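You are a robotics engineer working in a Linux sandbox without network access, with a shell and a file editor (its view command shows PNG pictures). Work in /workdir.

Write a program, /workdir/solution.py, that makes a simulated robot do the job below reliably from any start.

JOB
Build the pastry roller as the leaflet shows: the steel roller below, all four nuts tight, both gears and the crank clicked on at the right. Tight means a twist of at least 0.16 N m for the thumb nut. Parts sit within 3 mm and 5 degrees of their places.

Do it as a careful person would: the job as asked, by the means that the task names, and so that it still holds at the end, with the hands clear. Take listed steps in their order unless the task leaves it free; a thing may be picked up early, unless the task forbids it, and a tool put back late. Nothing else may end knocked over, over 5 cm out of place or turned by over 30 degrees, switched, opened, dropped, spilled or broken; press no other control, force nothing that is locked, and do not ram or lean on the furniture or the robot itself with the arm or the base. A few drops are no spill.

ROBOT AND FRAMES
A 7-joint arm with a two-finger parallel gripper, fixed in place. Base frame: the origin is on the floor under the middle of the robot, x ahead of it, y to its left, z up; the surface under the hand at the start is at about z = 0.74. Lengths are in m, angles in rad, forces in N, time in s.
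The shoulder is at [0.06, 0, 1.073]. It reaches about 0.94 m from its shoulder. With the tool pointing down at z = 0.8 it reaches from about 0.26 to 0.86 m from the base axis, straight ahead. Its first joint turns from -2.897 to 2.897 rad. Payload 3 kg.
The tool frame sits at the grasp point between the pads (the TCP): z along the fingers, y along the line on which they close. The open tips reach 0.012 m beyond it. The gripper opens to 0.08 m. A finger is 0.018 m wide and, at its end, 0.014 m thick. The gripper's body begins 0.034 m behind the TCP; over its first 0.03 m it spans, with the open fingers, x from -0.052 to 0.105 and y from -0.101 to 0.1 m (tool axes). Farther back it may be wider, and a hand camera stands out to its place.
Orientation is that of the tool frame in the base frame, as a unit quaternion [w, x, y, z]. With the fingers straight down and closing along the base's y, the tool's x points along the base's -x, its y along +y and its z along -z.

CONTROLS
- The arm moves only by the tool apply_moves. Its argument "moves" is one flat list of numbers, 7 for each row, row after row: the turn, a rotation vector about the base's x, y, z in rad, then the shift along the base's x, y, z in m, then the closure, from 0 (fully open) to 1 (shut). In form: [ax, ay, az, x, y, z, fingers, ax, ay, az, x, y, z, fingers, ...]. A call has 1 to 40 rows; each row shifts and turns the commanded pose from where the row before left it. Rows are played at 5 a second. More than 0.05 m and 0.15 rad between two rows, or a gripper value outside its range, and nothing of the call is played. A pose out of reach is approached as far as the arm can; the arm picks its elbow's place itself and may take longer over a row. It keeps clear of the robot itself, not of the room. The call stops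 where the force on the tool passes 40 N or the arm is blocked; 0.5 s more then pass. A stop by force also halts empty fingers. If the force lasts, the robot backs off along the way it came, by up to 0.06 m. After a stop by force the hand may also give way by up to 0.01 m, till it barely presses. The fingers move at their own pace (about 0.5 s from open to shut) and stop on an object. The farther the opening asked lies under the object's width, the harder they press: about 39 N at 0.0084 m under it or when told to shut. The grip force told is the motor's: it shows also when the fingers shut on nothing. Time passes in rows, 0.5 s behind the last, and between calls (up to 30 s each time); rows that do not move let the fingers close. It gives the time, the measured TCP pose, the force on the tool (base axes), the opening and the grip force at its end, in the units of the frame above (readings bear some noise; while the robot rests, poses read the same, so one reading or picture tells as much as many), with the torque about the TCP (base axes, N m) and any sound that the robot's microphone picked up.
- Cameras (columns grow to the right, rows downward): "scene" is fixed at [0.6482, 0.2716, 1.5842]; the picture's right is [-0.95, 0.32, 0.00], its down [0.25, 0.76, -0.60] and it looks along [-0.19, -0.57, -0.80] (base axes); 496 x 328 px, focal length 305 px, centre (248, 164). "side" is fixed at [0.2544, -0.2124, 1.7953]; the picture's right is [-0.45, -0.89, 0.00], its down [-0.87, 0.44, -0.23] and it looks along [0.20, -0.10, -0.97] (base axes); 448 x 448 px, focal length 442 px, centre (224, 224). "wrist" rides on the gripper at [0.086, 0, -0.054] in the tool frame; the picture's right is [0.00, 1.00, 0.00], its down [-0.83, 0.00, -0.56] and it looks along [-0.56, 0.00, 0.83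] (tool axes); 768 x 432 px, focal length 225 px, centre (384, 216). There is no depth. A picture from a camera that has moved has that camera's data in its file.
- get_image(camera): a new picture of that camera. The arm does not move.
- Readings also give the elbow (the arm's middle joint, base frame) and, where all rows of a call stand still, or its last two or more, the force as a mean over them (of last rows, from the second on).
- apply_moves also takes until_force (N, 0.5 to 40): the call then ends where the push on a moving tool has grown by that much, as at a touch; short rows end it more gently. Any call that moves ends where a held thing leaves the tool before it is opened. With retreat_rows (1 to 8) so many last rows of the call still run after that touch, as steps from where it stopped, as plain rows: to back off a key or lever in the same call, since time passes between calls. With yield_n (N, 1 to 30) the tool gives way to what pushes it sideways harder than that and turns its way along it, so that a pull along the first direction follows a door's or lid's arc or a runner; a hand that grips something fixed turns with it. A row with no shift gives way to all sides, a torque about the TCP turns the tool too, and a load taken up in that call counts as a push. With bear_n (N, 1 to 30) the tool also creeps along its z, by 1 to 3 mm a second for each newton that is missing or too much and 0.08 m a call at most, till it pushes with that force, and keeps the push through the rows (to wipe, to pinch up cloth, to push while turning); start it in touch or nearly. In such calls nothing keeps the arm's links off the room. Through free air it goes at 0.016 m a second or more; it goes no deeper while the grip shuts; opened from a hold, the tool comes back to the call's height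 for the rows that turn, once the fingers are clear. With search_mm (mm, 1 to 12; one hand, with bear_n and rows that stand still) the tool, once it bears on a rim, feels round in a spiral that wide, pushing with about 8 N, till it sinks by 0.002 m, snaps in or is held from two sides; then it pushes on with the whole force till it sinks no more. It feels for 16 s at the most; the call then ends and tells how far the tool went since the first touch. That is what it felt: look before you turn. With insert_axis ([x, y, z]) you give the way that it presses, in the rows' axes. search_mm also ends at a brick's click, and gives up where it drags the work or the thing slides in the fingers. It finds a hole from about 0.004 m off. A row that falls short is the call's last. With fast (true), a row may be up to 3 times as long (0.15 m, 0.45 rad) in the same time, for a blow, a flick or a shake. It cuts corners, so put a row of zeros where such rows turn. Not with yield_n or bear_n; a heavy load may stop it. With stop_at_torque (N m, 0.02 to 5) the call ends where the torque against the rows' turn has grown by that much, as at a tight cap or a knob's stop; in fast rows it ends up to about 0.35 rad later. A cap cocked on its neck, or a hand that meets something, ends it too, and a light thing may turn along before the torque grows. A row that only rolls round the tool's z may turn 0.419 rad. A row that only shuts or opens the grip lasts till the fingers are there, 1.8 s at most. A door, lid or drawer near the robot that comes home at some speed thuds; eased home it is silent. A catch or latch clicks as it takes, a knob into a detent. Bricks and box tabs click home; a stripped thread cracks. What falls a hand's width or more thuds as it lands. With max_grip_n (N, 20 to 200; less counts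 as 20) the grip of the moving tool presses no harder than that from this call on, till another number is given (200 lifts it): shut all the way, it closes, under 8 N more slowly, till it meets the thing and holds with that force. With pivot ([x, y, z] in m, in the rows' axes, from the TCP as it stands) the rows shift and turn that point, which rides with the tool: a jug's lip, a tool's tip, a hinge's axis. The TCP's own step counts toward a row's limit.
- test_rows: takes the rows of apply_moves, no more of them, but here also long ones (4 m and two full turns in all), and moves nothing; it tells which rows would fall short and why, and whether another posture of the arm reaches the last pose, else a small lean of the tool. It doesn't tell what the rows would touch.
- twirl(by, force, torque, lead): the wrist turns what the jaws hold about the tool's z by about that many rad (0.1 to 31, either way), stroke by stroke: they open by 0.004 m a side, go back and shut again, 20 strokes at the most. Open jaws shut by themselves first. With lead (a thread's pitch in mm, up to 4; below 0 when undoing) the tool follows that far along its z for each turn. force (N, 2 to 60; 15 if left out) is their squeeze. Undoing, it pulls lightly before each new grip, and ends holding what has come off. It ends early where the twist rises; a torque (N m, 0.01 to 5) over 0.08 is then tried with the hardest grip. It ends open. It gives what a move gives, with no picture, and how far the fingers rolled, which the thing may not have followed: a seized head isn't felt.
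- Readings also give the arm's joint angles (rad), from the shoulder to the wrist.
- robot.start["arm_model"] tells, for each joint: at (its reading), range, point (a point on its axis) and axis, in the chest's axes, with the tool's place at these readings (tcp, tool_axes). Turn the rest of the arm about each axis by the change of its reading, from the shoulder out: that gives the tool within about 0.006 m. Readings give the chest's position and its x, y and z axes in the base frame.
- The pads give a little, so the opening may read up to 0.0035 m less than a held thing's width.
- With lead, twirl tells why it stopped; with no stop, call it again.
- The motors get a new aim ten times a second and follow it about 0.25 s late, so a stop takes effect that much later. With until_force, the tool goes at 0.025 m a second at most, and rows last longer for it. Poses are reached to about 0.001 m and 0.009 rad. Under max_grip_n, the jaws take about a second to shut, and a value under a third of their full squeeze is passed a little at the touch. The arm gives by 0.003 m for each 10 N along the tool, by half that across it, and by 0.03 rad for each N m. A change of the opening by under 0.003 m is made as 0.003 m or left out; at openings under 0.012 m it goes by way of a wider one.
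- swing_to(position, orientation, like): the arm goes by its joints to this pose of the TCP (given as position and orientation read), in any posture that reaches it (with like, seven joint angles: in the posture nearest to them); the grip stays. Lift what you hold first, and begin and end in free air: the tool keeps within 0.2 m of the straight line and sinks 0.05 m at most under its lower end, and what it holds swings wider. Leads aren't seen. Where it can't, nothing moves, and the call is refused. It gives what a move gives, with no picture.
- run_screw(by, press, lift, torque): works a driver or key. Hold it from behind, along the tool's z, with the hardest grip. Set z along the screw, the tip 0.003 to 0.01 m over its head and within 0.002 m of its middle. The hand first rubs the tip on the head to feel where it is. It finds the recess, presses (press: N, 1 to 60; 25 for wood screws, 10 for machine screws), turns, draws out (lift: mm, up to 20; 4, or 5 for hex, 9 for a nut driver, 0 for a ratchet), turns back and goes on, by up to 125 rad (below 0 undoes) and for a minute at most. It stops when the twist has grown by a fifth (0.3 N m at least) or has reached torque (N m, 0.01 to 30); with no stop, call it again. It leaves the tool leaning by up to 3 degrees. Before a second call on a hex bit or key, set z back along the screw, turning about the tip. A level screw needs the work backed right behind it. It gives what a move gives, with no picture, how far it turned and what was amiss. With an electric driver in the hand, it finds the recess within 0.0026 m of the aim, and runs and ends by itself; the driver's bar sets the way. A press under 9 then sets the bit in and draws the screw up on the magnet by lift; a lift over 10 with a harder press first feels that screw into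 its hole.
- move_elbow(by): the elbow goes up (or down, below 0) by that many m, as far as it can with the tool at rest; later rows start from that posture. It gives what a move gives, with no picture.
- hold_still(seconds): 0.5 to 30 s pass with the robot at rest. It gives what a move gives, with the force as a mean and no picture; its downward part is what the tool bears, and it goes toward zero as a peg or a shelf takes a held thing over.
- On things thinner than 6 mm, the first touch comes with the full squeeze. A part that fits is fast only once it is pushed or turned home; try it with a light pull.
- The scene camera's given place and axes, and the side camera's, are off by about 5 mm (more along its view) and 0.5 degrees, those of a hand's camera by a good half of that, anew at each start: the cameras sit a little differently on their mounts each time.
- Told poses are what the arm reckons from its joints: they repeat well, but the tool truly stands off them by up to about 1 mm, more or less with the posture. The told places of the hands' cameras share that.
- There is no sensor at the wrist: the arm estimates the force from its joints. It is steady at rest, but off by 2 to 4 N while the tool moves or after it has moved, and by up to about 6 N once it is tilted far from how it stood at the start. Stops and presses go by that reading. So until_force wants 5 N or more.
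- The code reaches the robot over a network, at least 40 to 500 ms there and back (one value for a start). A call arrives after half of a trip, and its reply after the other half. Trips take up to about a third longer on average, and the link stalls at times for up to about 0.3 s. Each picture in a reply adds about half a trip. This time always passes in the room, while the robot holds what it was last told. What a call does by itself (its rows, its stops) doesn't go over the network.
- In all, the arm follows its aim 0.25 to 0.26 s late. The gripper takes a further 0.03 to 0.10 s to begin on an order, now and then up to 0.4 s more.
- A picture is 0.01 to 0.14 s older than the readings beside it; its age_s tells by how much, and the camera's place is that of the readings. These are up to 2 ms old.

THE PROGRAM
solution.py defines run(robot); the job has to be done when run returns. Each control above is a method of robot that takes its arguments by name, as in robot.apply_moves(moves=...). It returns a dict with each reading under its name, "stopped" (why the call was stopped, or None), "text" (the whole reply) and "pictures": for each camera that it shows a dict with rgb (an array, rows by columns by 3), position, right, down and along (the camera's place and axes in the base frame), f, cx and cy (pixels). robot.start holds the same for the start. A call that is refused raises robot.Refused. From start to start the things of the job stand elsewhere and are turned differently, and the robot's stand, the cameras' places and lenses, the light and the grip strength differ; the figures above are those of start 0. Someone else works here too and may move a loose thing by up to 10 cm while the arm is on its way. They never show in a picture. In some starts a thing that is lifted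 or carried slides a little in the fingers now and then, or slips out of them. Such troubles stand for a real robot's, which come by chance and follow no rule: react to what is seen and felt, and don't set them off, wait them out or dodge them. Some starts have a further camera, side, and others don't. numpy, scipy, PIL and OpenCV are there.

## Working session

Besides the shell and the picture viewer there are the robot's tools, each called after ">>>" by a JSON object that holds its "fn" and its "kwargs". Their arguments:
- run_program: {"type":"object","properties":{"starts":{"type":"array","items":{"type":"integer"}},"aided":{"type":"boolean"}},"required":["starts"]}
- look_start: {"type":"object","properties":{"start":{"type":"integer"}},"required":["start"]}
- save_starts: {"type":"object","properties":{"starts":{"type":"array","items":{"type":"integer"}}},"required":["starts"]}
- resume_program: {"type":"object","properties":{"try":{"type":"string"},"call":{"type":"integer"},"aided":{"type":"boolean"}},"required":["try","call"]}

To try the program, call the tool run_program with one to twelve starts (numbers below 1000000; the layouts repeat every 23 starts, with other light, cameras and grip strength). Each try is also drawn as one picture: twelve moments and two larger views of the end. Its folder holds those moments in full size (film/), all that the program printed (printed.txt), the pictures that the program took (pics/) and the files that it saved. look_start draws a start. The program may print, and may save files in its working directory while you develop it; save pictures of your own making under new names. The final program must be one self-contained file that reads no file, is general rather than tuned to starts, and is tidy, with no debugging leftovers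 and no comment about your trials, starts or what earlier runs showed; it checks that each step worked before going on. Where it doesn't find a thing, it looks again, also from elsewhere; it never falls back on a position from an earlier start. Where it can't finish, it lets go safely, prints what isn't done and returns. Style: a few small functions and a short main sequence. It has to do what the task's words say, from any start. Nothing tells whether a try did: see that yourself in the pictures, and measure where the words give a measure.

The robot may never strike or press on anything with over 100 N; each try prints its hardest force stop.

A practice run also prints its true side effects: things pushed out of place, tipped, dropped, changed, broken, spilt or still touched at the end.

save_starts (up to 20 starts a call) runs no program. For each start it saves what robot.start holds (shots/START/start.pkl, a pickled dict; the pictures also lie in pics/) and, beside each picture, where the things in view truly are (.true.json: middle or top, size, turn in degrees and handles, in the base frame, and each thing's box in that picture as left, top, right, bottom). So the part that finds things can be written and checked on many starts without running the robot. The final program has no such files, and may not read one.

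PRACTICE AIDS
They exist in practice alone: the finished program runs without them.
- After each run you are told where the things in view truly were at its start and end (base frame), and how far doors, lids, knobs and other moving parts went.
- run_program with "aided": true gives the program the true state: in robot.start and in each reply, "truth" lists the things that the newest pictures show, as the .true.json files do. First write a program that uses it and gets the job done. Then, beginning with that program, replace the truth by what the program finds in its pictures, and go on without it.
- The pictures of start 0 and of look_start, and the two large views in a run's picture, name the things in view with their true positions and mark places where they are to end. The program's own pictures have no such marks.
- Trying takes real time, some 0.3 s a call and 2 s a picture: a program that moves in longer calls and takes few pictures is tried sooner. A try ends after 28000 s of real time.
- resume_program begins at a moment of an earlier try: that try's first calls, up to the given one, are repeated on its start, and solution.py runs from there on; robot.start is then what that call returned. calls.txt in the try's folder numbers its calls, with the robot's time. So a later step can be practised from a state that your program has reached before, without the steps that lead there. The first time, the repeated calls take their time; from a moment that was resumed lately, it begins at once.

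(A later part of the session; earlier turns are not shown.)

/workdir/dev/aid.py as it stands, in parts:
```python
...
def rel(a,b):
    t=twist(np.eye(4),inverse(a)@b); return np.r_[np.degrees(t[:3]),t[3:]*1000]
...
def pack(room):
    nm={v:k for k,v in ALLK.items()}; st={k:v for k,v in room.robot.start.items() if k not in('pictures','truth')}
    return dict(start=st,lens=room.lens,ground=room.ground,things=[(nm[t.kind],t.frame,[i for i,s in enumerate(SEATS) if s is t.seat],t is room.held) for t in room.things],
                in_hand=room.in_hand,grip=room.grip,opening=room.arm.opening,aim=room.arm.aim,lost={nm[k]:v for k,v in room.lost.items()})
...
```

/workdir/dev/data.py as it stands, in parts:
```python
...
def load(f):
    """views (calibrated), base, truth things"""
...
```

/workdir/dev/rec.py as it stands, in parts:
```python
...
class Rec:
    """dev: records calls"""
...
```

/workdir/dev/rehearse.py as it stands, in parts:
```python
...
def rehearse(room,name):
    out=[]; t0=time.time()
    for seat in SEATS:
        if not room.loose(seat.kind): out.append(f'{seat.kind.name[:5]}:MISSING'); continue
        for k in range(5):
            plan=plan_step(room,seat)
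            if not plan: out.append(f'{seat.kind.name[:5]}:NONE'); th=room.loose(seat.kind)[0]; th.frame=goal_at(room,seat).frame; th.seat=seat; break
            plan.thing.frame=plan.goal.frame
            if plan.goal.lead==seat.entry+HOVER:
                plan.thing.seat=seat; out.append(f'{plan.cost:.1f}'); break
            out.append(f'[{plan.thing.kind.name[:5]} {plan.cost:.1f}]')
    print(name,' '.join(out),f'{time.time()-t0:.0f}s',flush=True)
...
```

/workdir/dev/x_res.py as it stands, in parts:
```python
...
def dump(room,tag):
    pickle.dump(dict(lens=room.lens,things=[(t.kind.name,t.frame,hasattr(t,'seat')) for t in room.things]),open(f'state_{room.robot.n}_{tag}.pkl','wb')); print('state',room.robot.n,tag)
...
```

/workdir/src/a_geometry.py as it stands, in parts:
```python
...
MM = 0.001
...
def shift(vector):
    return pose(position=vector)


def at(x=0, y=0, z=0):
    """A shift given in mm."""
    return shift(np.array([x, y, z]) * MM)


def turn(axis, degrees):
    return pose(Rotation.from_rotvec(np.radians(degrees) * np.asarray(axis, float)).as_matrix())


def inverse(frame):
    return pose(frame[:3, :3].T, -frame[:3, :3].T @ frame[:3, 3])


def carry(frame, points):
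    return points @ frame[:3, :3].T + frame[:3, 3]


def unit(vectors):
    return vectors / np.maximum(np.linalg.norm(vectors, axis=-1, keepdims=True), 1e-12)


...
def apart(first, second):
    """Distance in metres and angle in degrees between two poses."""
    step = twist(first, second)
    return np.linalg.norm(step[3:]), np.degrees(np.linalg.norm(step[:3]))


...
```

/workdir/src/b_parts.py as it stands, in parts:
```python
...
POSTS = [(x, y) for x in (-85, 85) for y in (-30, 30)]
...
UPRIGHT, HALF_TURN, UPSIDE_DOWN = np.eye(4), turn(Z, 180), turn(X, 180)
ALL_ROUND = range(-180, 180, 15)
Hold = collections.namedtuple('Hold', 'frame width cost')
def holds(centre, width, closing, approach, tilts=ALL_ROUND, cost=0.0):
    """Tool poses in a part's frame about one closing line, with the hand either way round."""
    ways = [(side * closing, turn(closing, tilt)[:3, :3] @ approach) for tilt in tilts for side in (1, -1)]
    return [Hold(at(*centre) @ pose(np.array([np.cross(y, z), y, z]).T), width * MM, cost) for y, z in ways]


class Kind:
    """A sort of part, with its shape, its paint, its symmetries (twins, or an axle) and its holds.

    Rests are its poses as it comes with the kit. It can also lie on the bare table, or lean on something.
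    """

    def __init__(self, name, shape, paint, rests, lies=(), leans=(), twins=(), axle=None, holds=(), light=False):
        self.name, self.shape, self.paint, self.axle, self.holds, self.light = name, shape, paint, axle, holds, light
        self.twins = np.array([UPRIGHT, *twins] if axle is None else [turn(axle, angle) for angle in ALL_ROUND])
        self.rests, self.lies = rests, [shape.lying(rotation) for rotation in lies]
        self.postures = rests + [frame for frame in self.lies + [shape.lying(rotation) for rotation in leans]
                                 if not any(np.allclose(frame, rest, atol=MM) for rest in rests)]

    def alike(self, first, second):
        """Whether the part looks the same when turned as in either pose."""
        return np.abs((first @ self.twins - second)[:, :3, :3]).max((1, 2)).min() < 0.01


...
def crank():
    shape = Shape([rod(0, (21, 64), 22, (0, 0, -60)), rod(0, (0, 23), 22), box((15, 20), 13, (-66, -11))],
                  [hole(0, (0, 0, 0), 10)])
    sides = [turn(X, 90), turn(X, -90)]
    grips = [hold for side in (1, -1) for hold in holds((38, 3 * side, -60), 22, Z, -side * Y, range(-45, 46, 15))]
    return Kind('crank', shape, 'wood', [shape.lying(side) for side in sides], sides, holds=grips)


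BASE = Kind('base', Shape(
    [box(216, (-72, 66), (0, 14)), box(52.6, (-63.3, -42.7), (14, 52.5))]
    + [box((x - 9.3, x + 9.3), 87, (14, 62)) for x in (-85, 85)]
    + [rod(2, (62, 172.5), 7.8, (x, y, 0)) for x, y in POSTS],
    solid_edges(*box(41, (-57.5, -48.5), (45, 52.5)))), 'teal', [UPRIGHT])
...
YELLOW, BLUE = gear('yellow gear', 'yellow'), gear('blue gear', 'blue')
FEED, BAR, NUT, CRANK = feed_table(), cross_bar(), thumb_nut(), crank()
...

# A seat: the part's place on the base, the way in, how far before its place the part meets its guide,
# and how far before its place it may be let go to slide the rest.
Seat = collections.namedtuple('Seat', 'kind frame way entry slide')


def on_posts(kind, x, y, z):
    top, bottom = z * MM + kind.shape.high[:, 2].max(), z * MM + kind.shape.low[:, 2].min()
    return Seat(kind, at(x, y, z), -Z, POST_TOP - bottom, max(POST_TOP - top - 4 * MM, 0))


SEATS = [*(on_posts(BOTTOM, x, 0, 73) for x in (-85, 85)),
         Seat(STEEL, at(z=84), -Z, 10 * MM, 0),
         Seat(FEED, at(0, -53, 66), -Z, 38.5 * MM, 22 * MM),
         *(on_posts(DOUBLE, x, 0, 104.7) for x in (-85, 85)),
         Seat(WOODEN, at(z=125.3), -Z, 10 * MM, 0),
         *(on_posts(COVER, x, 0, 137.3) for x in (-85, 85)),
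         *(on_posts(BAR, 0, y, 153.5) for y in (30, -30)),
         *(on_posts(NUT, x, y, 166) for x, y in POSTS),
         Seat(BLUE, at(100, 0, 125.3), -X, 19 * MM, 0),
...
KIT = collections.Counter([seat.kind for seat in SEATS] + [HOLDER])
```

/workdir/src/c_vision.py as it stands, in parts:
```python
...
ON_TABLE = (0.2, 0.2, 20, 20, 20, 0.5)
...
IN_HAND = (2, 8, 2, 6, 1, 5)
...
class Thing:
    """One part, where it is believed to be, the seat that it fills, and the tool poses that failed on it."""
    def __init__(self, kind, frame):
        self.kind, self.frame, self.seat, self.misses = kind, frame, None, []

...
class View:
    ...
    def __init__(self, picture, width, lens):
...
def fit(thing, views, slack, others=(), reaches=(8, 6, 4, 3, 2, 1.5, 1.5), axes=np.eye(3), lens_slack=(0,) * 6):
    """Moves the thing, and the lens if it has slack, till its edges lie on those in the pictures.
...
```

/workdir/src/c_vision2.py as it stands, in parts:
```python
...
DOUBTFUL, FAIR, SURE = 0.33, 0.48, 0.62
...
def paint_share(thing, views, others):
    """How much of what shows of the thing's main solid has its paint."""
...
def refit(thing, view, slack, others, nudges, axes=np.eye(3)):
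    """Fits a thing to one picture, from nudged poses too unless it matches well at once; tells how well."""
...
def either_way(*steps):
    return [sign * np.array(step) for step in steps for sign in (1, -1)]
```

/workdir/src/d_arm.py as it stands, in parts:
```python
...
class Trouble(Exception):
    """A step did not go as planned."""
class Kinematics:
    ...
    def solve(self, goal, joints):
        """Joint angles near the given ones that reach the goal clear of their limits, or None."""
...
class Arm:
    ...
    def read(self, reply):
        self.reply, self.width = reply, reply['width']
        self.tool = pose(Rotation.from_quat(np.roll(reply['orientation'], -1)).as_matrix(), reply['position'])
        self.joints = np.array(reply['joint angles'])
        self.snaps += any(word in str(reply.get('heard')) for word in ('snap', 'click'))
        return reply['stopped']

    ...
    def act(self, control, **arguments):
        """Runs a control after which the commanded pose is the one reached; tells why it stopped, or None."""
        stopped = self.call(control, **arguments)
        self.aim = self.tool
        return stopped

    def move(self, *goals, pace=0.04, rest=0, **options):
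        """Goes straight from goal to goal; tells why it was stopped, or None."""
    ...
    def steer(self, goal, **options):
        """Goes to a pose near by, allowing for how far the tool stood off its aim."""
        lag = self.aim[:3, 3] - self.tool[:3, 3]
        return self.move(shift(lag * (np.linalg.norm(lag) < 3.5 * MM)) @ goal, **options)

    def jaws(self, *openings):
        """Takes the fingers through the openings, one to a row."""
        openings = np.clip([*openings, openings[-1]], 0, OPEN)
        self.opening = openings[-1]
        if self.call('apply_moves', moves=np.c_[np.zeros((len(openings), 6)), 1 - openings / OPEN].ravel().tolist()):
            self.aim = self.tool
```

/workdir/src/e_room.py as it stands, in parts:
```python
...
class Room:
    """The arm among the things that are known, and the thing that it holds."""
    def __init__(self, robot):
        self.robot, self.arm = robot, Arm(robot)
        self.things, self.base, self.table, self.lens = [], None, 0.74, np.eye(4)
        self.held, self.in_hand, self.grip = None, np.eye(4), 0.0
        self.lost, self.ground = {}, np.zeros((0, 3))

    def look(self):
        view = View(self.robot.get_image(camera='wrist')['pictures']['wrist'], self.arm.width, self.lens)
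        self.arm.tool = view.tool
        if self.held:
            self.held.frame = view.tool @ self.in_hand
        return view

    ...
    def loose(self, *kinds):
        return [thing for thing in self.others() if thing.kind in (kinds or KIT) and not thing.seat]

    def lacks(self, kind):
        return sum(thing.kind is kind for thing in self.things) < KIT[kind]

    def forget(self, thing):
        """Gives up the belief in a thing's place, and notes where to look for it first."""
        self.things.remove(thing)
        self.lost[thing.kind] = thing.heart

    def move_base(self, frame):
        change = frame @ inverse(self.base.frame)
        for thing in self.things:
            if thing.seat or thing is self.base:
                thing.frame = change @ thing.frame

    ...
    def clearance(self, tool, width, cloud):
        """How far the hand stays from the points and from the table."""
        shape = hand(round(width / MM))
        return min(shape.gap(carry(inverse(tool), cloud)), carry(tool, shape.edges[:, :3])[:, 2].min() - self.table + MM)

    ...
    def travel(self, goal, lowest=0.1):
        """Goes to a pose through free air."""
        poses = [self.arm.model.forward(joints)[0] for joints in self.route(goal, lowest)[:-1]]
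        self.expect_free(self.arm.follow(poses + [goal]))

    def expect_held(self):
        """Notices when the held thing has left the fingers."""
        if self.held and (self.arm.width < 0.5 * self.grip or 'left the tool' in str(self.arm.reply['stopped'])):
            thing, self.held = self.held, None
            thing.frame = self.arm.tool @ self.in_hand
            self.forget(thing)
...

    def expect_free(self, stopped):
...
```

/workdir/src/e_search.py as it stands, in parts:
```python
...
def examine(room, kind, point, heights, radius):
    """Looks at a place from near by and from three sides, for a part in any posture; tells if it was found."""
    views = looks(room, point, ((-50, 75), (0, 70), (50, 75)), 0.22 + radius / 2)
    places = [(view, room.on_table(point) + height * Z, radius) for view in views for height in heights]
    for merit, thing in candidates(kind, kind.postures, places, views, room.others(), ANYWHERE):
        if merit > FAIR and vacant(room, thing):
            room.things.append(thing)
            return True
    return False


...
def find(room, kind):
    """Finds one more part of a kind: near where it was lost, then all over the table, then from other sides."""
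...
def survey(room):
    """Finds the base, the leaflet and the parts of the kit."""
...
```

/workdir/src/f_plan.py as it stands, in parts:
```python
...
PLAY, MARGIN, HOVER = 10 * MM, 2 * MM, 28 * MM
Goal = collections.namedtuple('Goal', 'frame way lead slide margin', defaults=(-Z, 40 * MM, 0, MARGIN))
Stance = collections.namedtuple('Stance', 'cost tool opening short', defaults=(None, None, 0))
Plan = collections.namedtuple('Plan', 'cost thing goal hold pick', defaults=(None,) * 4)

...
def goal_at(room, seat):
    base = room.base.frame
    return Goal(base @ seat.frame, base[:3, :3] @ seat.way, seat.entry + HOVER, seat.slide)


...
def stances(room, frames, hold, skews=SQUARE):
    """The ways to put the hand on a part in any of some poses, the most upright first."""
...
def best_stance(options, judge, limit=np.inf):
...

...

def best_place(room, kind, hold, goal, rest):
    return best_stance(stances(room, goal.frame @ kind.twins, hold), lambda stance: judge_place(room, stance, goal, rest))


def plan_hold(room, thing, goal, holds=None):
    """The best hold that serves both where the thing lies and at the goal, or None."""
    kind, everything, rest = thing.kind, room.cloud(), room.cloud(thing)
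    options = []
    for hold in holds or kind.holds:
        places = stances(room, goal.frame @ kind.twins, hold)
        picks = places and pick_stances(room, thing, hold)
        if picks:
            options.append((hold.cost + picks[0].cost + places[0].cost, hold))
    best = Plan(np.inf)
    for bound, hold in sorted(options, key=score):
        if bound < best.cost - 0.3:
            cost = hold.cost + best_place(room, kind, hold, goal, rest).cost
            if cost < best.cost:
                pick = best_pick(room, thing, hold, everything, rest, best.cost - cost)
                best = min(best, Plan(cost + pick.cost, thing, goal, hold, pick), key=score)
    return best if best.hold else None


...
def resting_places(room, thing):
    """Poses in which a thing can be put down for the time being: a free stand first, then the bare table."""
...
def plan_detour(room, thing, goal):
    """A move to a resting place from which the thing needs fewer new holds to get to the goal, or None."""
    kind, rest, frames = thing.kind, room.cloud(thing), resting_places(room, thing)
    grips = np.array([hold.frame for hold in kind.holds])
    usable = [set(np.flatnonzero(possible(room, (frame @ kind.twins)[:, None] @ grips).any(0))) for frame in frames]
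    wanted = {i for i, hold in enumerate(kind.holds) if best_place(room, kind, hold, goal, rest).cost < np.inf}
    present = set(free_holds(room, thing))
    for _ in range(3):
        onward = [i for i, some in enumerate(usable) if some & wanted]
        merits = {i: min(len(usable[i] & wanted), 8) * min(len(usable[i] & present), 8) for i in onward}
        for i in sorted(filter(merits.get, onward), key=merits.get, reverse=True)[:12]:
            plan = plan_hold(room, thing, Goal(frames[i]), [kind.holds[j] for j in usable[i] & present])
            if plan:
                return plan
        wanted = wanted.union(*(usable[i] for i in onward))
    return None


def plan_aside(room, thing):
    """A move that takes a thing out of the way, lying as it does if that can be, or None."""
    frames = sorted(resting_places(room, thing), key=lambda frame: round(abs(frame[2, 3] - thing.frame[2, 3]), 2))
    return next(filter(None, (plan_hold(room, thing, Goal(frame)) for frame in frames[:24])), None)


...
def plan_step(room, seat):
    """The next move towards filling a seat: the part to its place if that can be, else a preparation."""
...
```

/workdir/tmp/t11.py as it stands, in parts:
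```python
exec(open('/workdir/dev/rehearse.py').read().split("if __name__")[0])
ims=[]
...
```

```bash
cd /workdir; cat dev/x3.py; echo ------; cat dev/x6.py | head -80; echo -----; cat dev/x7.py | head -80; ls runs
```

```text
def closure(o): return float(np.clip(1-o/0.08,0,1))
def steer(room,goal,tag='',**k):
    """move so that the true tool gets to goal, using last bias"""
    arm=room.arm
    bias=arm.aim[:3,3]-arm.tool[:3,3]
    s=arm.move(shift(bias if np.linalg.norm(bias)<0.003 else 0*bias)@goal,**k)
    return s
def pick(room,th,plan):
    arm=room.arm; arm.closure=closure(plan.pick.opening)
    room.travel(plan.pick.tool@at(z=-50))
    v=room.look(); f0=th.frame; sh=fit(th,[v],ON_TABLE,room.others(th)); P(' relook',round(sh,2),rel(f0,th.frame))
    tool=th.frame@inverse(f0)@plan.pick.tool
    s=steer(room,tool,pace=0.01,until_force=10); v=room.look(); P(' at',s,rel(tool,v.tool))
    shot(v,[th],'pre')
    w=plan.hold.width
    arm.jaws(*np.arange(plan.pick.opening-0.003,w-0.003,-0.003),0,0); P(' width',arm.width,arm.reply['finger_force'],arm.force,arm.reply['stopped'])
    room.held,room.in_hand=th,inverse(plan.hold.frame)
    s=arm.move(shift(0.045*Z)@arm.aim,pace=0.015); P(' lift',s,arm.force)
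    sight(room,'lifted',False)
def sight(room,name,base=True):
    v=room.look(); th=room.held; f0=th.frame
    sh=fit(th,[v],(2,5,2,5,1,4),axes=v.tool[:3,:3],reaches=(12,8,6,4,3,2,1.5,1.5)); d=twist(inverse(v.tool)@f0,inverse(v.tool)@th.frame); room.in_hand=inverse(v.tool)@th.frame
    b=Thing(BASE,room.base.frame); sb=0
    if base: sb=fit(b,[v],(0.1,0.1,5,5,5,1.5),[th]+room.others(room.base))
    P(' ',name,'held',round(sh,2),np.r_[np.degrees(d[:3]),d[3:]*1000].round(1),'base',round(sb,2),rel(room.base.frame,b.frame).round(1),'bias',((room.arm.aim-v.tool)[:3,3]*1000).round(1))
    if name in('hover','in','lifted'): shot(v,[th,b],name,zoom=[0] if name=='lifted' else None)
    return b.frame
def goal_of(room,seat):
    B=room.base.frame; return Goal(B@seat.frame,B[:3,:3]@seat.way,seat.entry+HOVER,seat.slide)
def insert(room,seat,plan,force=10):
    arm=room.arm; th=room.held
    target=inverse(room.base.frame)@plan.place.tool@inverse(plan.hold.frame)
    tool_at=lambda B,back: B@shift(-back*seat.way)@target@inverse(room.in_hand)
    room.travel(tool_at(room.base.frame,seat.entry+HOVER))
    B=sight(room,'hover')
    for back in (14,4):
        steer(room,tool_at(B,seat.entry+back*MM),pace=0.01); sight(room,f'b{back}',False)
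        P('   err',rel(B@shift(-(seat.entry+back*MM)*seat.way)@target,th.frame).round(1))
    s=steer(room,tool_at(B,plan.place.short-(0.003 if plan.place.short==0 else 0)),pace=0.005,until_force=force); sight(room,'in')
    P('  in',bool(s),arm.force,rel(B@target,th.frame).round(1),'short',plan.place.short)
    return B,target
def release(room,seat,plan,B,target):
    arm=room.arm; th=room.held
    arm.jaws(plan.hold.width+0.002,plan.place.opening); P('  rel',[l for l in arm.reply['text'].split('\n') if 'ound' in l or 'heard' in l])
    room.held=None; th.frame=room.base.frame@target; th.seat=seat
    arm.move(shift(-(seat.entry+HOVER-plan.place.short)*(B[:3,:3]@seat.way))@arm.aim,pace=0.02)
    v=room.look(); t2=Thing(th.kind,th.frame); P('  after',round(fit(t2,[v],ANYWHERE,room.others(th)),2),rel(th.frame,t2.frame).round(1)); shot(v,[t2],'after')
def loose(room,kind): return [t for t in room.things if t.kind is kind and not hasattr(t,'seat')]
def do(room,seat):
    goal=goal_of(room,seat)
    c=[(plan_hold(room,t,goal),t) for t in loose(room,seat.kind)]
    plan,th=min([x for x in c if x[0]],key=lambda x:x[0].cost)
    P(seat.kind.name,'call',room.robot.n,round(plan.cost,1),rel(np.eye(4),plan.hold.frame))
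    pick(room,th,plan)
    B,target=insert(room,seat,plan)
    release(room,seat,plan,B,target)
def park(room,th,frame):
    plan=plan_hold(room,th,Goal(frame,-Z,0.04,0)); pick(room,th,plan)
    T=plan.place.tool@inverse(plan.hold.frame)@inverse(room.in_hand)
    room.travel(shift(0.04*Z)@T); s=room.arm.move(shift(-0.002*Z)@T,pace=0.005,until_force=8); P('park',bool(s),room.arm.force)
    room.arm.jaws(plan.hold.width+0.002,plan.place.opening); room.held=None; th.frame=frame; room.arm.move(shift(0.05*Z)@room.arm.aim)
def multi(th,views,frames,slack,others=(),**k):
    c=[]
    for f in frames:
        t=Thing(th.kind,f); c.append((fit(t,views,slack,others,**k),t))
    sh,t=max(c,key=lambda a:a[0]); th.frame=t.frame; return sh
def resume(robot,n):
    robot.start={**pickle.load(open('/workdir/shots/23/start.pkl','rb')),**robot.start}
    room=setup(robot,False); room.lens=twisted(np.eye(4),np.r_[np.radians([0.27,-0.28,-0.25]),0.00035,0.00065,0.00317])
    room.arm.closure=closure(room.arm.width)
    for seat in n:
        th=min(loose(room,seat.kind),key=lambda t:t.frame[1,3] if seat.kind is COVER else 0); th.seat=seat; th.frame=room.base.frame@seat.frame
    return room
------
def P(*a):
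    with open('log.txt','a') as f: print(*a,file=f)
def dump(room,tag):
    pickle.dump(dict(lens=room.lens,things=[(t.kind.name,t.frame,hasattr(t,'seat')) for t in room.things]),open(f'state_{room.robot.n}_{tag}.pkl','wb')); print('state',room.robot.n,tag)
def run(robot):
    room=setup(robot); arm=room.arm
    slot=loose(room,STEEL)[0].frame
    for i,seat in enumerate(STACK):
        if seat.kind is FEED: park(room,loose(room,WOODEN)[0],slot)
        do(room,seat); dump(room,i)
    seat=NUTS[2]; goal=goal_of(room,seat); th=loose(room,NUT)[0]; plan=plan_hold(room,th,goal)
    pick(room,th,plan); plan=plan._replace(place=plan.place._replace(short=seat.entry-0.004))
    B,target=insert(room,seat,plan,6)
    dump(room,'twirl')
    r=arm.act('twirl',by=6.3,lead=2.0,torque=0.2); print(r['text'])
    v=room.look(); room.held=None; t2=Thing(NUT,th.frame); print(fit(t2,[v],ANYWHERE),rel(B@target,t2.frame)); shot(v,[t2],'nut')
-----
def run(robot):
    room=restore(robot,'/workdir/runs/020_start46/state_33_gear.pkl'); arm=room.arm; arm.closure=1.0
    B=room.base.frame; way=-B[:3,0]
    for i in range(12):
        s=arm.move(shift(0.002*way)@arm.aim,rest=2); r=arm.reply
        x=[l for l in r['text'].split('\n') if not l.startswith(('chest','elbow','joint','orientation','mean','t:','position','force','torque','width','finger'))]
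        rr=room.robot.get_image(camera='wrist'); T={t['name']:(carry(inverse(B),np.array(t['centre']))*1000).round(1) for t in rr['truth']}
        print(i,(B[:3,:3].T@arm.force).round(1),(carry(inverse(B),arm.tool[:3,3])*1000).round(1),T.get('blue gear'),T.get('wooden roller'),T.get('roller base'),x)
        if s or abs(arm.force@way)>25: break
002_start1
004_start0
005_start0
006_start0
007_start0
008_start0
008_start1
009_start0
010_start23
011_start23
012_start23
013_start23
014_start23
015_start23
016_start23
017_start10
017_start12
017_start14
017_start16
017_start2
017_start4
017_start5
017_start9
018_start46
019_start46
020_start46
021_start46
022_start9
023_start1
023_start2
023_start23
023_start32
```

View /workdir/start0/pics/000_scene.png

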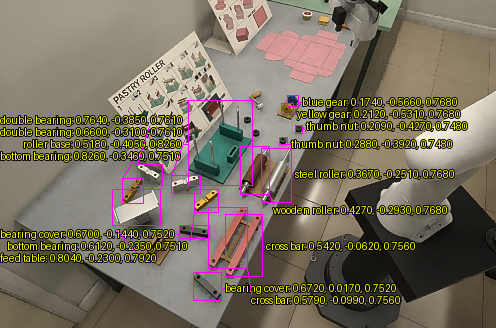

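```bash
cd /workdir; grep -h "get_image" runs/021_start46/calls.log | head -1 | cut -c1-700; grep -h "heard" runs/021_start46/calls.log runs/020_start46/calls.log| head -2 | cut -c1-900; grep -h "twirl" runs/019_start46/calls.log runs/020_start46/calls.log | cut -c1-760 | head -7; python3 - <<'E'
import pickle
s=pickle.load(open('/workdir/shots/0/start.pkl','rb')); print(list(s.keys()))
E
```

```text
#2 get_image {'camera': 'wrist'} | taken
#17 apply_moves {'moves': '3 rows'} | t: 597.7 | position: [0.4429, -0.484, 0.8676] | orientation: [-0.163, 0.838, 0.353, 0.383] | force: [-4.2, -1.8, 2.4] | mean force: [-4.18, -2.05, 2.41] | torque: [-0.02, -0.22, -0.08] | width: 0.0398 | finger_force: 38.4 | joint angles: [-0.848, 0.695, -0.319, 1.695, 1.012, 1.388, 0.684] | heard: snap
#2 twirl {'by': 6.28, 'lead': 2.0, 'torque': 0.2} | t: 383.1 | position: [0.4389, -0.4436, 0.925] | orientation: [-0.002, 0.926, 0.377, -0.012] | force: [0.5, 0.6, -0.9] | mean force: [0.86, 0.33, -0.63] | torque: [-0.16, 0.0, -0.1] | width: 0.0418 | finger_force: 0.1 | joint angles: [-0.19, 0.382, -0.695, 2.068, 0.304, 0.808, 1.304] | fingers rolled: 6.283 | strokes: 3
#4 twirl {'by': 6.28, 'lead': 2.0, 'torque': 0.2} | t: 410.7 | position: [0.4387, -0.4453, 0.9238] | orientation: [-0.007, 0.925, 0.379, -0.016] | force: [1.5, 0.3, -1.3] | mean force: [1.49, 0.37, -1.36] | torque: [-0.09, 0.17, 0.04] | width: 0.0418 | finger_force: 0.0 | joint angles: [-0.206, 0.389, -0.682, 2.054, 0.295, 0.826, 1.307] | fingers rolled: 6.283 | strokes: 3
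#6 twirl {'by': 6.28, 'lead': 2.0, 'torque': 0.2} | t: 438.1 | position: [0.439, -0.4451, 0.9226] | orientation: [-0.013, 0.925, 0.378, -0.017] | force: [-0.5, 0.4, -0.3] | mean force: [-0.54, 0.49, -0.32] | torque: [-0.07, -0.17, 0.16] | width: 0.0418 | finger_force: 0.0 | joint angles: [-0.208, 0.398, -0.682, 2.042, 0.298, 0.841, 1.306] | fingers rolled: 6.283 | strokes: 3
#8 twirl {'by': 6.28, 'lead': 2.0, 'torque': 0.2} | t: 465.6 | position: [0.4387, -0.4457, 0.9217] | orientation: [-0.016, 0.924, 0.38, -0.021] | force: [0.4, -0.4, -1.0] | mean force: [0.23, -0.26, -0.93] | torque: [-0.08, 0.07, -0.07] | width: 0.0418 | finger_force: 0.1 | joint angles: [-0.211, 0.403, -0.679, 2.035, 0.295, 0.853, 1.3] | fingers rolled: 6.283 | strokes: 3
#10 twirl {'by': 6.28, 'lead': 2.0, 'torque': 0.2} | t: 493.1 | position: [0.4388, -0.4442, 0.9212] | orientation: [-0.021, 0.926, 0.377, -0.019] | force: [-0.7, 1.0, -0.5] | mean force: [-0.41, 0.82, -0.32] | torque: [-0.27, -0.21, 0.0] | width: 0.0418 | finger_force: 0.1 | joint angles: [-0.211, 0.407, -0.681, 2.032, 0.304, 0.864, 1.304] | fingers rolled: 6.283 | strokes: 3
#12 twirl {'by': 6.28, 'lead': 2.0, 'torque': 0.2} | t: 521.1 | position: [0.4386, -0.4456, 0.9208] | orientation: [-0.023, 0.926, 0.377, -0.019] | force: [0.2, 0.5, -0.7] | mean force: [0.25, 0.51, -0.75] | torque: [-0.37, -0.03, 0.0] | width: 0.0418 | finger_force: 0.2 | joint angles: [-0.216, 0.412, -0.679, 2.025, 0.305, 0.873, 1.3] | fingers rolled: 6.283 | strokes: 3
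#14 twirl {'by': 6.28, 'lead': 2.0, 'torque': 0.2} | t: 546.5 | position: [0.4384, -0.446, 0.9204] | orientation: [-0.023, 0.874, 0.485, -0.017] | force: [-0.3, 0.4, -0.2] | mean force: [-0.08, 0.55, -0.17] | torque: [-0.05, 0.1, 0.01] | width: 0.0416 | finger_force: 0.2 | joint angles: [-0.248, 0.4, -0.644, 2.03, 0.283, 0.859, 1.075] | fingers rolled: 3.176 | strokes: 3 | stopped: the twist at the wrist rose to the torque asked for
['stopped', 'text', 't', 'position', 'orientation', 'force', 'torque', 'width', 'finger_force', 'joint angles', 'elbow', 'chest position', 'chest axes', 'pictures', 'arm_model']
```

```bash
cd /workdir; python3 - <<'E'
import re
def sub(fn,a,b,cnt=1):
    s=open(fn).read(); assert a in s,(fn,a); open(fn,'w').write(s.replace(a,b) if cnt==0 else s.replace(a,b,cnt))
p='src/f_plan.py'
sub(p,"'frame way lead slide margin', defaults=(-Z, 40 * MM, 0, MARGIN))","'frames way lead slide margin seat', defaults=(-Z, 40 * MM, 0, MARGIN, None))")
sub(p,"'cost thing goal hold pick', defaults=(None,) * 4)","'cost thing goal hold pick place', defaults=(None,) * 5)")
sub(p,"return Goal(base @ seat.frame, base[:3, :3] @ seat.way, seat.entry + HOVER, seat.slide)","return Goal(base @ seat.frame @ seat.kind.fits, base[:3, :3] @ seat.way, seat.entry + HOVER, seat.slide, seat=seat)")
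sub(p,"""def best_place(room, kind, hold, goal, rest):
    return best_stance(stances(room, goal.frame @ kind.twins, hold),""","""def best_place(room, hold, goal, rest):
    return best_stance(stances(room, goal.frames, hold),""")
sub(p,"places = stances(room, goal.frame @ kind.twins, hold)","places = stances(room, goal.frames, hold)")
sub(p,"""            cost = hold.cost + best_place(room, kind, hold, goal, rest).cost
            if cost < best.cost:""","""            place = best_place(room, hold, goal, rest)
            cost = hold.cost + place.cost
            if cost < best.cost:""")
sub(p,"Plan(cost + pick.cost, thing, goal, hold, pick)","Plan(cost + pick.cost, thing, goal, hold, pick, place)")
sub(p,"best_place(room, kind, hold, goal, rest).cost < np.inf","best_place(room, hold, goal, rest).cost < np.inf")
sub(p,"Goal(frames[i]),","Goal(frames[i] @ kind.twins),")
sub(p,"Goal(frame)) for frame in frames[:24]","Goal(frame @ thing.kind.twins)) for frame in frames[:24]")
p='src/b_parts.py'
sub(p,"""    def __init__(self, name, shape, paint, rests, lies=(), leans=(), twins=(), axle=None, holds=(), light=False):
        self.name, self.shape, self.paint, self.axle, self.holds, self.light = name, shape, paint, axle, holds, light
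        self.twins = np.array([UPRIGHT, *twins] if axle is None else [turn(axle, angle) for angle in ALL_ROUND])
""","""    def __init__(self, name, shape, paint, rests, lies=(), leans=(), twins=(), fits=(), holds=(), light=False):
        self.name, self.shape, self.paint, self.holds, self.light = name, shape, paint, holds, light
        self.twins, self.fits = np.array([UPRIGHT, *twins]), np.array([UPRIGHT, *twins, *fits])
""")
sub(p,"""class Kind:
    \"\"\"A sort of part, with its shape, its paint, its symmetries (twins, or an axle) and its holds.

    Rests are its poses as it comes with the kit. It can also lie on the bare table, or lean on something.
""","""def spins(axis):
    return [turn(axis, angle) for angle in ALL_ROUND if angle]


class Kind:
    \"\"\"A sort of part, with its shape, its paint and its holds.

    Rests are its poses as it comes with the kit. It can also lie on the bare table, or lean on something.
    Twins are the turns that leave it looking the same; fits are further turns in which it goes on its seat.
""")
sub(p,"axle=X","twins=spins(X)",0); sub(p,"axle=Z","twins=spins(Z)",0)
sub(p,"sides, holds=grips)","sides, fits=spins(X), holds=grips)")
sub('src/e_room.py',"self.held, self.in_hand, self.grip = None, np.eye(4), 0.0","self.held, self.in_hand, self.grip, self.origin = None, np.eye(4), 0.0, None")
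sub('dev/rehearse.py',"""plan.thing.frame=plan.goal.frame
            if plan.goal.lead==seat.entry+HOVER:""","""plan.thing.frame=shift(0*Z)@plan.place.tool@inverse(plan.hold.frame)
            if plan.goal.seat:""")
sub('dev/rehearse.py',"goal_at(room,seat).frame;","goal_at(room,seat).frames[0];")
E
grep -n axle src/*.py
cat > src/g_steps.py <<'E'


# ---------------------------------------------------------------- taking and letting go

SHOVES = either_way((0, 0, 0, 9, 0, 0), (0, 0, 0, 0, 9, 0), (0, 0, 12, 0, 0, 0))
SLIDES = either_way((0, 9, 0, 0, 0, 0), (0, 0, 0, 7, 0, 0), (0, 0, 0, 0, 0, 5), (0, 20, 0, 0, 0, 0), (0, 0, 0, 15, 0, 0))


def relook(room, thing):
    """Measures a loose thing anew from the hand's present place; gives the pose change that this makes."""
    view, others, before = room.look(), room.others(thing), thing.frame
    merit = refit(thing, view, ON_TABLE, others, SHOVES) * min(1, 2 * paint_share(thing, [view], others))
    note('relook', round(merit, 2), rel(before, thing.frame).round(1))
    if merit < FAIR:
        thing.frame = before
        if not thing.fresh:
            room.forget(thing)
            raise Trouble(f'the {thing.kind.name} is not as it was')
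    distance, angle = apart(before, thing.frame)
    if distance > 6 * MM or angle > 8:
        raise Trouble(f'the {thing.kind.name} has moved')
    return thing.frame @ inverse(before)


def withdraw(room, distance=0.05):
    """Takes the open hand out by the first straight way that is clear, or else by the roomiest."""
    arm, cloud = room.arm, room.cloud()

    def roominess(way):
        poses = [shift(step * way) @ arm.tool for step in np.linspace(6 * MM, distance, 7)]
        reached = arm.model.solve(poses[-1], arm.joints) is not None
        return min(MARGIN, *(room.clearance(tool, arm.opening, cloud) for tool in poses)) - (not reached)

    back, inward = -arm.tool[:3, 2], unit((arm.model.shoulder - arm.tool[:3, 3]) * (1, 1, 0))
    way = max([back, Z, unit(back + Z), unit(back * (1, 1, 0)), unit(Z + inward)], key=roominess)
    arm.move(shift(distance * way) @ arm.aim, pace=0.015)


def sight(room):
    """Measures how the held thing sits in the fingers; gives the picture."""
    view, before = room.look(), room.in_hand
    merit = refit(room.held, view, IN_HAND, [], SLIDES, view.tool[:3, :3])
    if merit > DOUBTFUL:
        room.in_hand = inverse(view.tool) @ room.held.frame
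    room.held.frame = view.tool @ room.in_hand
    note('sight', round(merit, 2), rel(inverse(before), inverse(room.in_hand)).round(1), view=view)
    return view


def pick(room, plan):
    """Takes a thing as planned and lifts it."""
    arm, thing, width = room.arm, plan.thing, plan.hold.width
    arm.opening = plan.pick.opening
    room.travel(plan.pick.tool @ at(z=-50))
    tool = relook(room, thing) @ plan.pick.tool
    thing.fresh = False
    stopped = arm.steer(tool, pace=0.01, until_force=12)
    if not stopped or apart(tool, arm.tool)[0] < 3 * MM:
        arm.jaws(*np.arange(arm.opening - 3 * MM, width - 3 * MM, -3 * MM), 0, 0)
    note('grip', stopped, round((arm.width - width) / MM, 1))
    if not width - 4.5 * MM < arm.width < width + 2 * MM or arm.width < 1.5 * MM:
        thing.misses.append(plan.pick.tool)
        arm.jaws(plan.pick.opening)
        room.forget(thing)
        raise Trouble(f'the grip on the {thing.kind.name} failed')
    room.held, room.in_hand, room.grip, room.origin = thing, inverse(plan.hold.frame), width, thing.frame
    room.expect_free(arm.move(shift(0.045 * Z) @ arm.aim, pace=0.015))
    sight(room)


def let_go(room):
    room.held = None
    room.arm.jaws(room.grip + 2 * MM, room.grip + PLAY)
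    withdraw(room)


def hover(room, goal):
    """Brings the held thing to where its way to the goal begins; gives the picture, its place and the stance."""
    hold = Hold(inverse(room.in_hand), room.grip, 0)
    stance = best_place(room, hold, goal._replace(margin=0.3 * MM), room.cloud())
    if stance.cost == np.inf:
        raise Trouble(f'the {room.held.kind.name} does not sit well in the hand')
    target = stance.tool @ room.in_hand
    room.travel(shift(-goal.lead * goal.way) @ stance.tool)
    return sight(room), target, stance.short


def put_down(room, goal):
    """Sets the held thing down at a resting place."""
    thing, target = room.held, hover(room, goal)[1]
    room.arm.steer(shift(-2 * MM * Z) @ target @ inverse(room.in_hand), pace=0.005, until_force=8)
    room.expect_held()
    thing.frame = target
    let_go(room)


# ---------------------------------------------------------------- fitting

def track_base(room, view):
    """Follows a small shift of the base; tells whether the picture shows it about where it was."""
    base = Thing(BASE, room.base.frame)
    others = [thing for thing in room.things if thing is not room.base]
    merit = fit(base, [view], (0.1, 0.1, 5, 5, 5, 1.5), others)
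    note('base', round(merit, 2), rel(room.base.frame, base.frame).round(1))
    if merit > DOUBTFUL:
        room.move_base(base.frame)
    return merit > DOUBTFUL


def lacking(room, thing, seat):
    """How far a thing stands before its seat, along the way in."""
    return (inverse(room.base.frame) @ thing.frame - seat.frame)[:3, 3] @ -seat.way


def insert(room, seat):
    """Lines the held part up with its guide by sight and pushes it along; tells whether it went."""
    arm, thing, goal = room.arm, room.held, goal_at(room, seat)
    view, target, short = hover(room, goal)
    target, snaps = inverse(room.base.frame) @ target, arm.snaps
    track_base(room, view)

    def tool_at(back):
        return room.base.frame @ shift(-back * seat.way) @ target @ inverse(room.in_hand)

    def went():
        room.expect_held()
        sight(room)
        note('went', round(lacking(room, thing, seat) / MM, 1), round(short / MM, 1), arm.reply['force'], arm.snaps - snaps)
        return arm.snaps > snaps if seat.kind in CLICKING else lacking(room, thing, seat) < short + seat.leeway

    for back in (14 * MM, 4 * MM):
        room.expect_free(arm.steer(tool_at(seat.entry + back), pace=0.01))
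        sight(room)
    arm.steer(tool_at(short or -3 * MM), pace=0.005, until_force=seat.push)
    if went():
        return True
    if lacking(room, thing, seat) > seat.entry - 3 * MM:
        arm.move(rest=3, bear_n=10, search_mm=4, insert_axis=goal.way.tolist())
        room.expect_held()
    rest = lacking(room, Thing(thing.kind, arm.tool @ room.in_hand), seat) - (short or -3 * MM)
    arm.move(shift(rest * goal.way) @ arm.aim, pace=0.004, until_force=seat.push)
    if went():
        return True
    arm.move(shift((lacking(room, thing, seat) - goal.lead) * goal.way) @ arm.aim, pace=0.01)
    room.expect_held()
    return False


def inspect(room, seat):
    """Looks for a part on the guide of a seat; gives it, wherever on the guide it stands, or None."""
    view, others = room.look(), [thing for thing in room.others() if thing.seat is not seat]
    guessed = [thing.frame for thing in room.things if thing.seat is seat]
    thing = Thing(seat.kind, guessed[0])
    way = room.base.frame[:3, :3] @ seat.way
    nudges = [np.r_[0, 0, 0, -way * back] for back in np.arange(5, seat.entry / MM + 5, 5)]
    merit = refit(thing, view, (2, 2, 2, 2, 2, 2), others, nudges)
    note('inspect', round(merit, 2), rel(guessed[0], thing.frame).round(1), view=view, things=[thing])


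def tighten(room, nut):
    """Runs a nut down its post till the twist is reached."""
    arm, seat = room.arm, nut.seat
    stance = best_place(room, NUT.holds[0], goal_at(room, seat), room.cloud(nut))
    arm.opening = stance.opening
    height = lacking(room, nut, seat)
    room.travel(shift((height + 0.03) * Z) @ stance.tool)
    for _ in range(5):
        room.expect_free(arm.steer(shift(height * Z) @ stance.tool, pace=0.01))
        stopped = arm.act('twirl', by=15, lead=PITCH, torque=0.25)
        height = arm.tool[2, 3] - stance.tool[2, 3]
        note('twirl', stopped, arm.reply['fingers rolled'], round(height / MM, 1))
        if stopped:
            break
    nut.frame = room.base.frame @ seat.frame
    withdraw(room)


def deliver(room, seat):
    thing = room.held
    if not any(insert(room, seat) for _ in range(3)):
        raise Trouble(f'the {thing.kind.name} does not go on')
    thing.seat = seat
    if seat.kind is not NUT:
        thing.frame = shift(lacking(room, thing, seat) * room.base.frame[:3, :3] @ seat.way) @ thing.frame
    let_go(room)
    if seat.kind is NUT:
        tighten(room, thing)
    inspect(room, seat)


def recover(room):
    """Frees the hand after a trouble, putting back what it holds."""
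    if room.held:
        frames = [room.origin, *resting_places(room, room.held)]
        hold, cloud = Hold(inverse(room.in_hand), room.grip, 0), room.cloud()
        goals = (Goal(frame @ room.held.kind.twins) for frame in frames)
        put_down(room, next(goal for goal in goals if best_place(room, hold, goal, cloud).cost < np.inf))
    elif room.clearance(room.arm.tool, room.arm.opening, room.cloud()) < 20 * MM:
        withdraw(room)


def advance(room, seat):
    """Moves one part: to the seat if that can be, else so as to prepare that."""
    if not room.loose(seat.kind):
        find(room, seat.kind)
    plan = plan_step(room, seat)
    if not plan:
        raise Trouble(f'the {seat.kind.name} cannot be gripped')
    note('plan', plan.thing.kind.name, bool(plan.goal.seat), round(plan.cost, 1), rel(np.eye(4), plan.hold.frame).round(0))
    pick(room, plan)
    if plan.goal.seat:
        deliver(room, seat)
    else:
        put_down(room, plan.goal)


def fill(room, seat):
    for _ in range(8):
        try:
            advance(room, seat)
        except Trouble as trouble:
            print(f'{seat.kind.name}: {trouble}')
            note('TROUBLE', str(trouble), view=True)
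            recover(room)
        if any(thing.seat is seat for thing in room.things):
            return
    raise Trouble(f'the {seat.kind.name} is not fitted')
E
python3 - <<'E'
def sub(fn,a,b,cnt=1):
    s=open(fn).read(); assert a in s,(fn,a); open(fn,'w').write(s.replace(a,b) if cnt==0 else s.replace(a,b,cnt))
p='/workdir/src/b_parts.py'
sub(p,"""# A seat: the part's place on the base, the way in, how far before its place the part meets its guide,
# and how far before its place it may be let go to slide the rest.
Seat = collections.namedtuple('Seat', 'kind frame way entry slide')
""","""# A seat: the part's place on the base, the way in, how far before its place the part meets its guide,
# how far before its place it may be let go to slide the rest, how far short it may stop, and the push in N.
Seat = collections.namedtuple('Seat', 'kind frame way entry slide leeway push', defaults=(0, 2.5 * MM, 12))
PITCH, CLICKING = 1.25, (BLUE, YELLOW, CRANK)
""")
sub(p,"*(on_posts(NUT, x, y, 166) for x, y in POSTS),","*(on_posts(NUT, x, y, 166)._replace(leeway=11.5 * MM, push=7) for x, y in POSTS),")
sub('/workdir/src/c_vision.py',"self.kind, self.frame, self.seat, self.misses = kind, frame, None, []","self.kind, self.frame, self.seat, self.misses, self.fresh = kind, frame, None, [], False")
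sub('/workdir/src/e_search.py',"""            room.things.append(thing)
            return True""","""            room.things.append(thing)
            thing.fresh = True
            return True""")
E
cat > dev/full.py <<'E'
_R={}
def note(*a,view=None,things=None):
    room=_R['room']
    if view is True: view=room.look()
    tag=''
    if view is not None:
        _R['n']=_R.get('n',0)+1; tag=f"[{_R['n']}]"
        _pk.dump(dict(told=view.told,camera=view.camera,focal=view.focal,centre=view.centre,width=room.arm.width,pic=_R['pic'],state=pack(room),extra=[(t.kind.name,t.frame) for t in things or []]),open(f"v{_R['n']}.pkl",'wb'))
    with open('log.txt','a') as f: print(f'#{room.robot.n}',*[np.array2string(x,separator=' ',precision=1).replace('  ',' ') if isinstance(x,np.ndarray) else x for x in a],tag,file=f)
def true_err(room,th):
    T=[t for t in _R.get('truth') or [] if t['name']==th.kind.name]
    if not T: return None
    d=[carry(inverse(room.base.frame),np.array(t['centre']))-th.seat.frame[:3,3] for t in T]
    return (min(d,key=np.linalg.norm)*1000).round(1)
def dev_room(robot):
    rec=Rec(robot); room=Room(rec); _R['room']=room; _R['pic']=0
    gi=rec.get_image
    def get_image(**k):
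        r=gi(**k); _R['truth']=r.get('truth'); _R['pic']+=1; return r
    rec.get_image=get_image
    return room
def dev_build(room,first=0,last=99):
    t0=_tm.process_time(); w0=_tm.time()
    try:
        for i,seat in list(enumerate(SEATS))[first:last]:
            _pk.dump(pack(room),open(f'state_{i}_{room.robot.n}.pkl','wb')); note('SEAT',i,seat.kind.name,f'cpu {_tm.process_time()-t0:.0f} wall {_tm.time()-w0:.0f}')
            fill(room,seat)
            note('TRUE',true_err(room,[t for t in room.things if t.seat is seat][0]))
        room.arm.move(shift(0.1*Z)@room.arm.aim); note('END',view=True); print('done')
    except Trouble as e: print('GAVE UP',e); note('GAVE UP',e)
    finally: _pk.dump(pack(room),open(f'state_end_{room.robot.n}.pkl','wb'))
E
cat > dev/r_all.py <<'E'
def run(robot):
    room=dev_room(robot); survey(room); note('missing',[k.name for k in KIT if room.lacks(k)]); dev_build(room)
E
sh dev/mk.sh dev/full.py dev/r_all.py; export OMP_NUM_THREADS=1; timeout 200 python3 dev/rehearse.py runs/023_start23/state_survey.pkl runs/023_start32/state_survey.pkl
```

```text
start23 1.4 6.4 1.3 [woode 2.0] 0.8 1.6 2.0 1.3 0.8 0.8 1.2 1.5 0.3 0.5 1.0 1.0 blue :MISSING 2.7 2.1 45s
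start32 2.4 2.3 2.3 3.7 1.3 1.2 2.4 1.3 2.0 1.7 1.5 0.6 2.1 1.5 4.7 2.6 2.7 1.2 89s
```

>>> {"fn": "run_program", "kwargs": {"starts": [46,32], "aided": true}}

```text
start 46: the program ran to its end; ended at 433 s after 235 calls; force stops 0; side effects: pr nut3 is still touched; picture: runs/024_start46/film.png
truly, at the start (base frame, m): roller base middle [0.518, -0.404, 0.826], turned -135.0 degrees; bottom bearing middle [0.612, -0.235, 0.751], turned -64.0 degrees; bottom bearing middle [0.826, -0.346, 0.751], turned 141.0 degrees; double bearing middle [0.66, -0.309, 0.761], turned -87.0 degrees; double bearing middle [0.765, -0.385, 0.761], turned -140.0 degrees; bearing cover middle [0.67, -0.144, 0.752], turned -119.0 degrees; bearing cover middle [0.672, 0.018, 0.752], turned -148.0 degrees; steel roller middle [0.367, -0.251, 0.768], turned 136.0 degrees; wooden roller middle [0.427, -0.292, 0.768], turned 136.0 degrees; feed table middle [0.805, -0.229, 0.792], turned 11.0 degrees; cross bar middle [0.542, -0.062, 0.756], turned -135.0 degrees; cross bar middle [0.579, -0.099, 0.756], turned -135.0 degrees; yellow gear middle [0.212, -0.531, 0.768], turned 133.0 degrees; blue gear middle [0.174, -0.566, 0.768], turned 133.0 degrees; thumb nut middle [0.288, -0.392, 0.748], turned 125.0 degrees; thumb nut middle [0.209, -0.427, 0.748], turned -31.0 degrees
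truly, at the end (base frame, m): roller base middle [0.518, -0.404, 0.826], turned -135.0 degrees; bottom bearing middle [0.58, -0.346, 0.813], turned -135.0 degrees; bottom bearing middle [0.46, -0.467, 0.813], turned 45.0 degrees; double bearing middle [0.58, -0.347, 0.845], turned -135.0 degrees; double bearing middle [0.46, -0.467, 0.845], turned -135.0 degrees; bearing cover middle [0.58, -0.347, 0.877], turned -135.0 degrees; bearing cover middle [0.46, -0.467, 0.877], turned 45.0 degrees; steel roller middle [0.505, -0.422, 0.824], turned 135.0 degrees; wooden roller middle [0.514, -0.413, 0.865], turned 135.0 degrees; feed table middle [0.482, -0.369, 0.806], turned 45.0 degrees; cross bar middle [0.499, -0.385, 0.893], turned -135.0 degrees; cross bar middle [0.541, -0.429, 0.893], turned -135.0 degrees; yellow gear middle [0.212, -0.531, 0.768], turned 133.0 degrees; blue gear middle [0.174, -0.566, 0.768], turned 133.0 degrees; thumb nut middle [0.288, -0.392, 0.748], turned 125.0 degrees; thumb nut middle [0.209, -0.427, 0.748], turned -31.0 degrees
thumb nut: the grip on the thumb nut failed
thumb nut: there is no free way
GAVE UP there is no free way

start 32: the program ran to its end; ended at 527 s after 236 calls; force stops 0; side effects: pr top1 is still touched; picture: runs/024_start32/film.png
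truly, at the start (base frame, m): roller base middle [0.333, 0.449, 0.826], turned 129.0 degrees; bottom bearing middle [0.194, 0.625, 0.751], turned -58.0 degrees; bottom bearing middle [0.324, 0.653, 0.751], turned 49.0 degrees; double bearing middle [0.231, 0.752, 0.761], turned 89.0 degrees; double bearing middle [0.119, 0.786, 0.761], turned 150.0 degrees; bearing cover middle [0.11, 0.626, 0.752], turned 165.0 degrees; bearing cover middle [0.107, 0.401, 0.752], turned 150.0 degrees; steel roller middle [0.207, 0.284, 0.768], turned -142.0 degrees; wooden roller middle [0.256, 0.339, 0.768], turned -142.0 degrees; feed table middle [-0.033, 0.67, 0.757], turned -87.0 degrees; cross bar middle [-0.021, 0.504, 0.756], turned -50.0 degrees; cross bar middle [0.02, 0.538, 0.756], turned -50.0 degrees; yellow gear middle [0.522, 0.124, 0.768], turned -157.0 degrees; blue gear middle [0.542, 0.076, 0.768], turned -157.0 degrees; thumb nut middle [0.317, 0.182, 0.748], turned 126.0 degrees; thumb nut middle [0.409, 0.158, 0.748], turned 101.0 degrees
truly, at the end (base frame, m): roller base middle [0.333, 0.449, 0.826], turned 129.0 degrees; bottom bearing middle [0.277, 0.514, 0.813], turned -51.0 degrees; bottom bearing middle [0.385, 0.381, 0.813], turned -51.0 degrees; double bearing middle [0.384, 0.382, 0.845], turned -51.0 degrees; double bearing middle [0.277, 0.513, 0.845], turned 129.0 degrees; bearing cover middle [0.287, 0.587, 0.793], turned 44.0 degrees; bearing cover middle [0.385, 0.382, 0.877], turned 129.0 degrees; steel roller middle [0.318, 0.463, 0.824], turned -141.0 degrees; wooden roller middle [0.326, 0.454, 0.865], turned 39.0 degrees; feed table middle [0.372, 0.481, 0.806], turned -51.0 degrees; cross bar middle [-0.021, 0.504, 0.756],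 turned -50.0 degrees; cross bar middle [0.02, 0.538, 0.756], turned -50.0 degrees; yellow gear middle [0.522, 0.124, 0.768], turned -157.0 degrees; blue gear middle [0.542, 0.076, 0.768], turned -157.0 degrees; thumb nut middle [0.317, 0.182, 0.748], turned 126.0 degrees; thumb nut middle [0.409, 0.158, 0.748], turned 101.0 degrees
steel roller: there is no free way
bearing cover: the bearing cover slipped out
bearing cover: there is no free way
GAVE UP there is no free way
```

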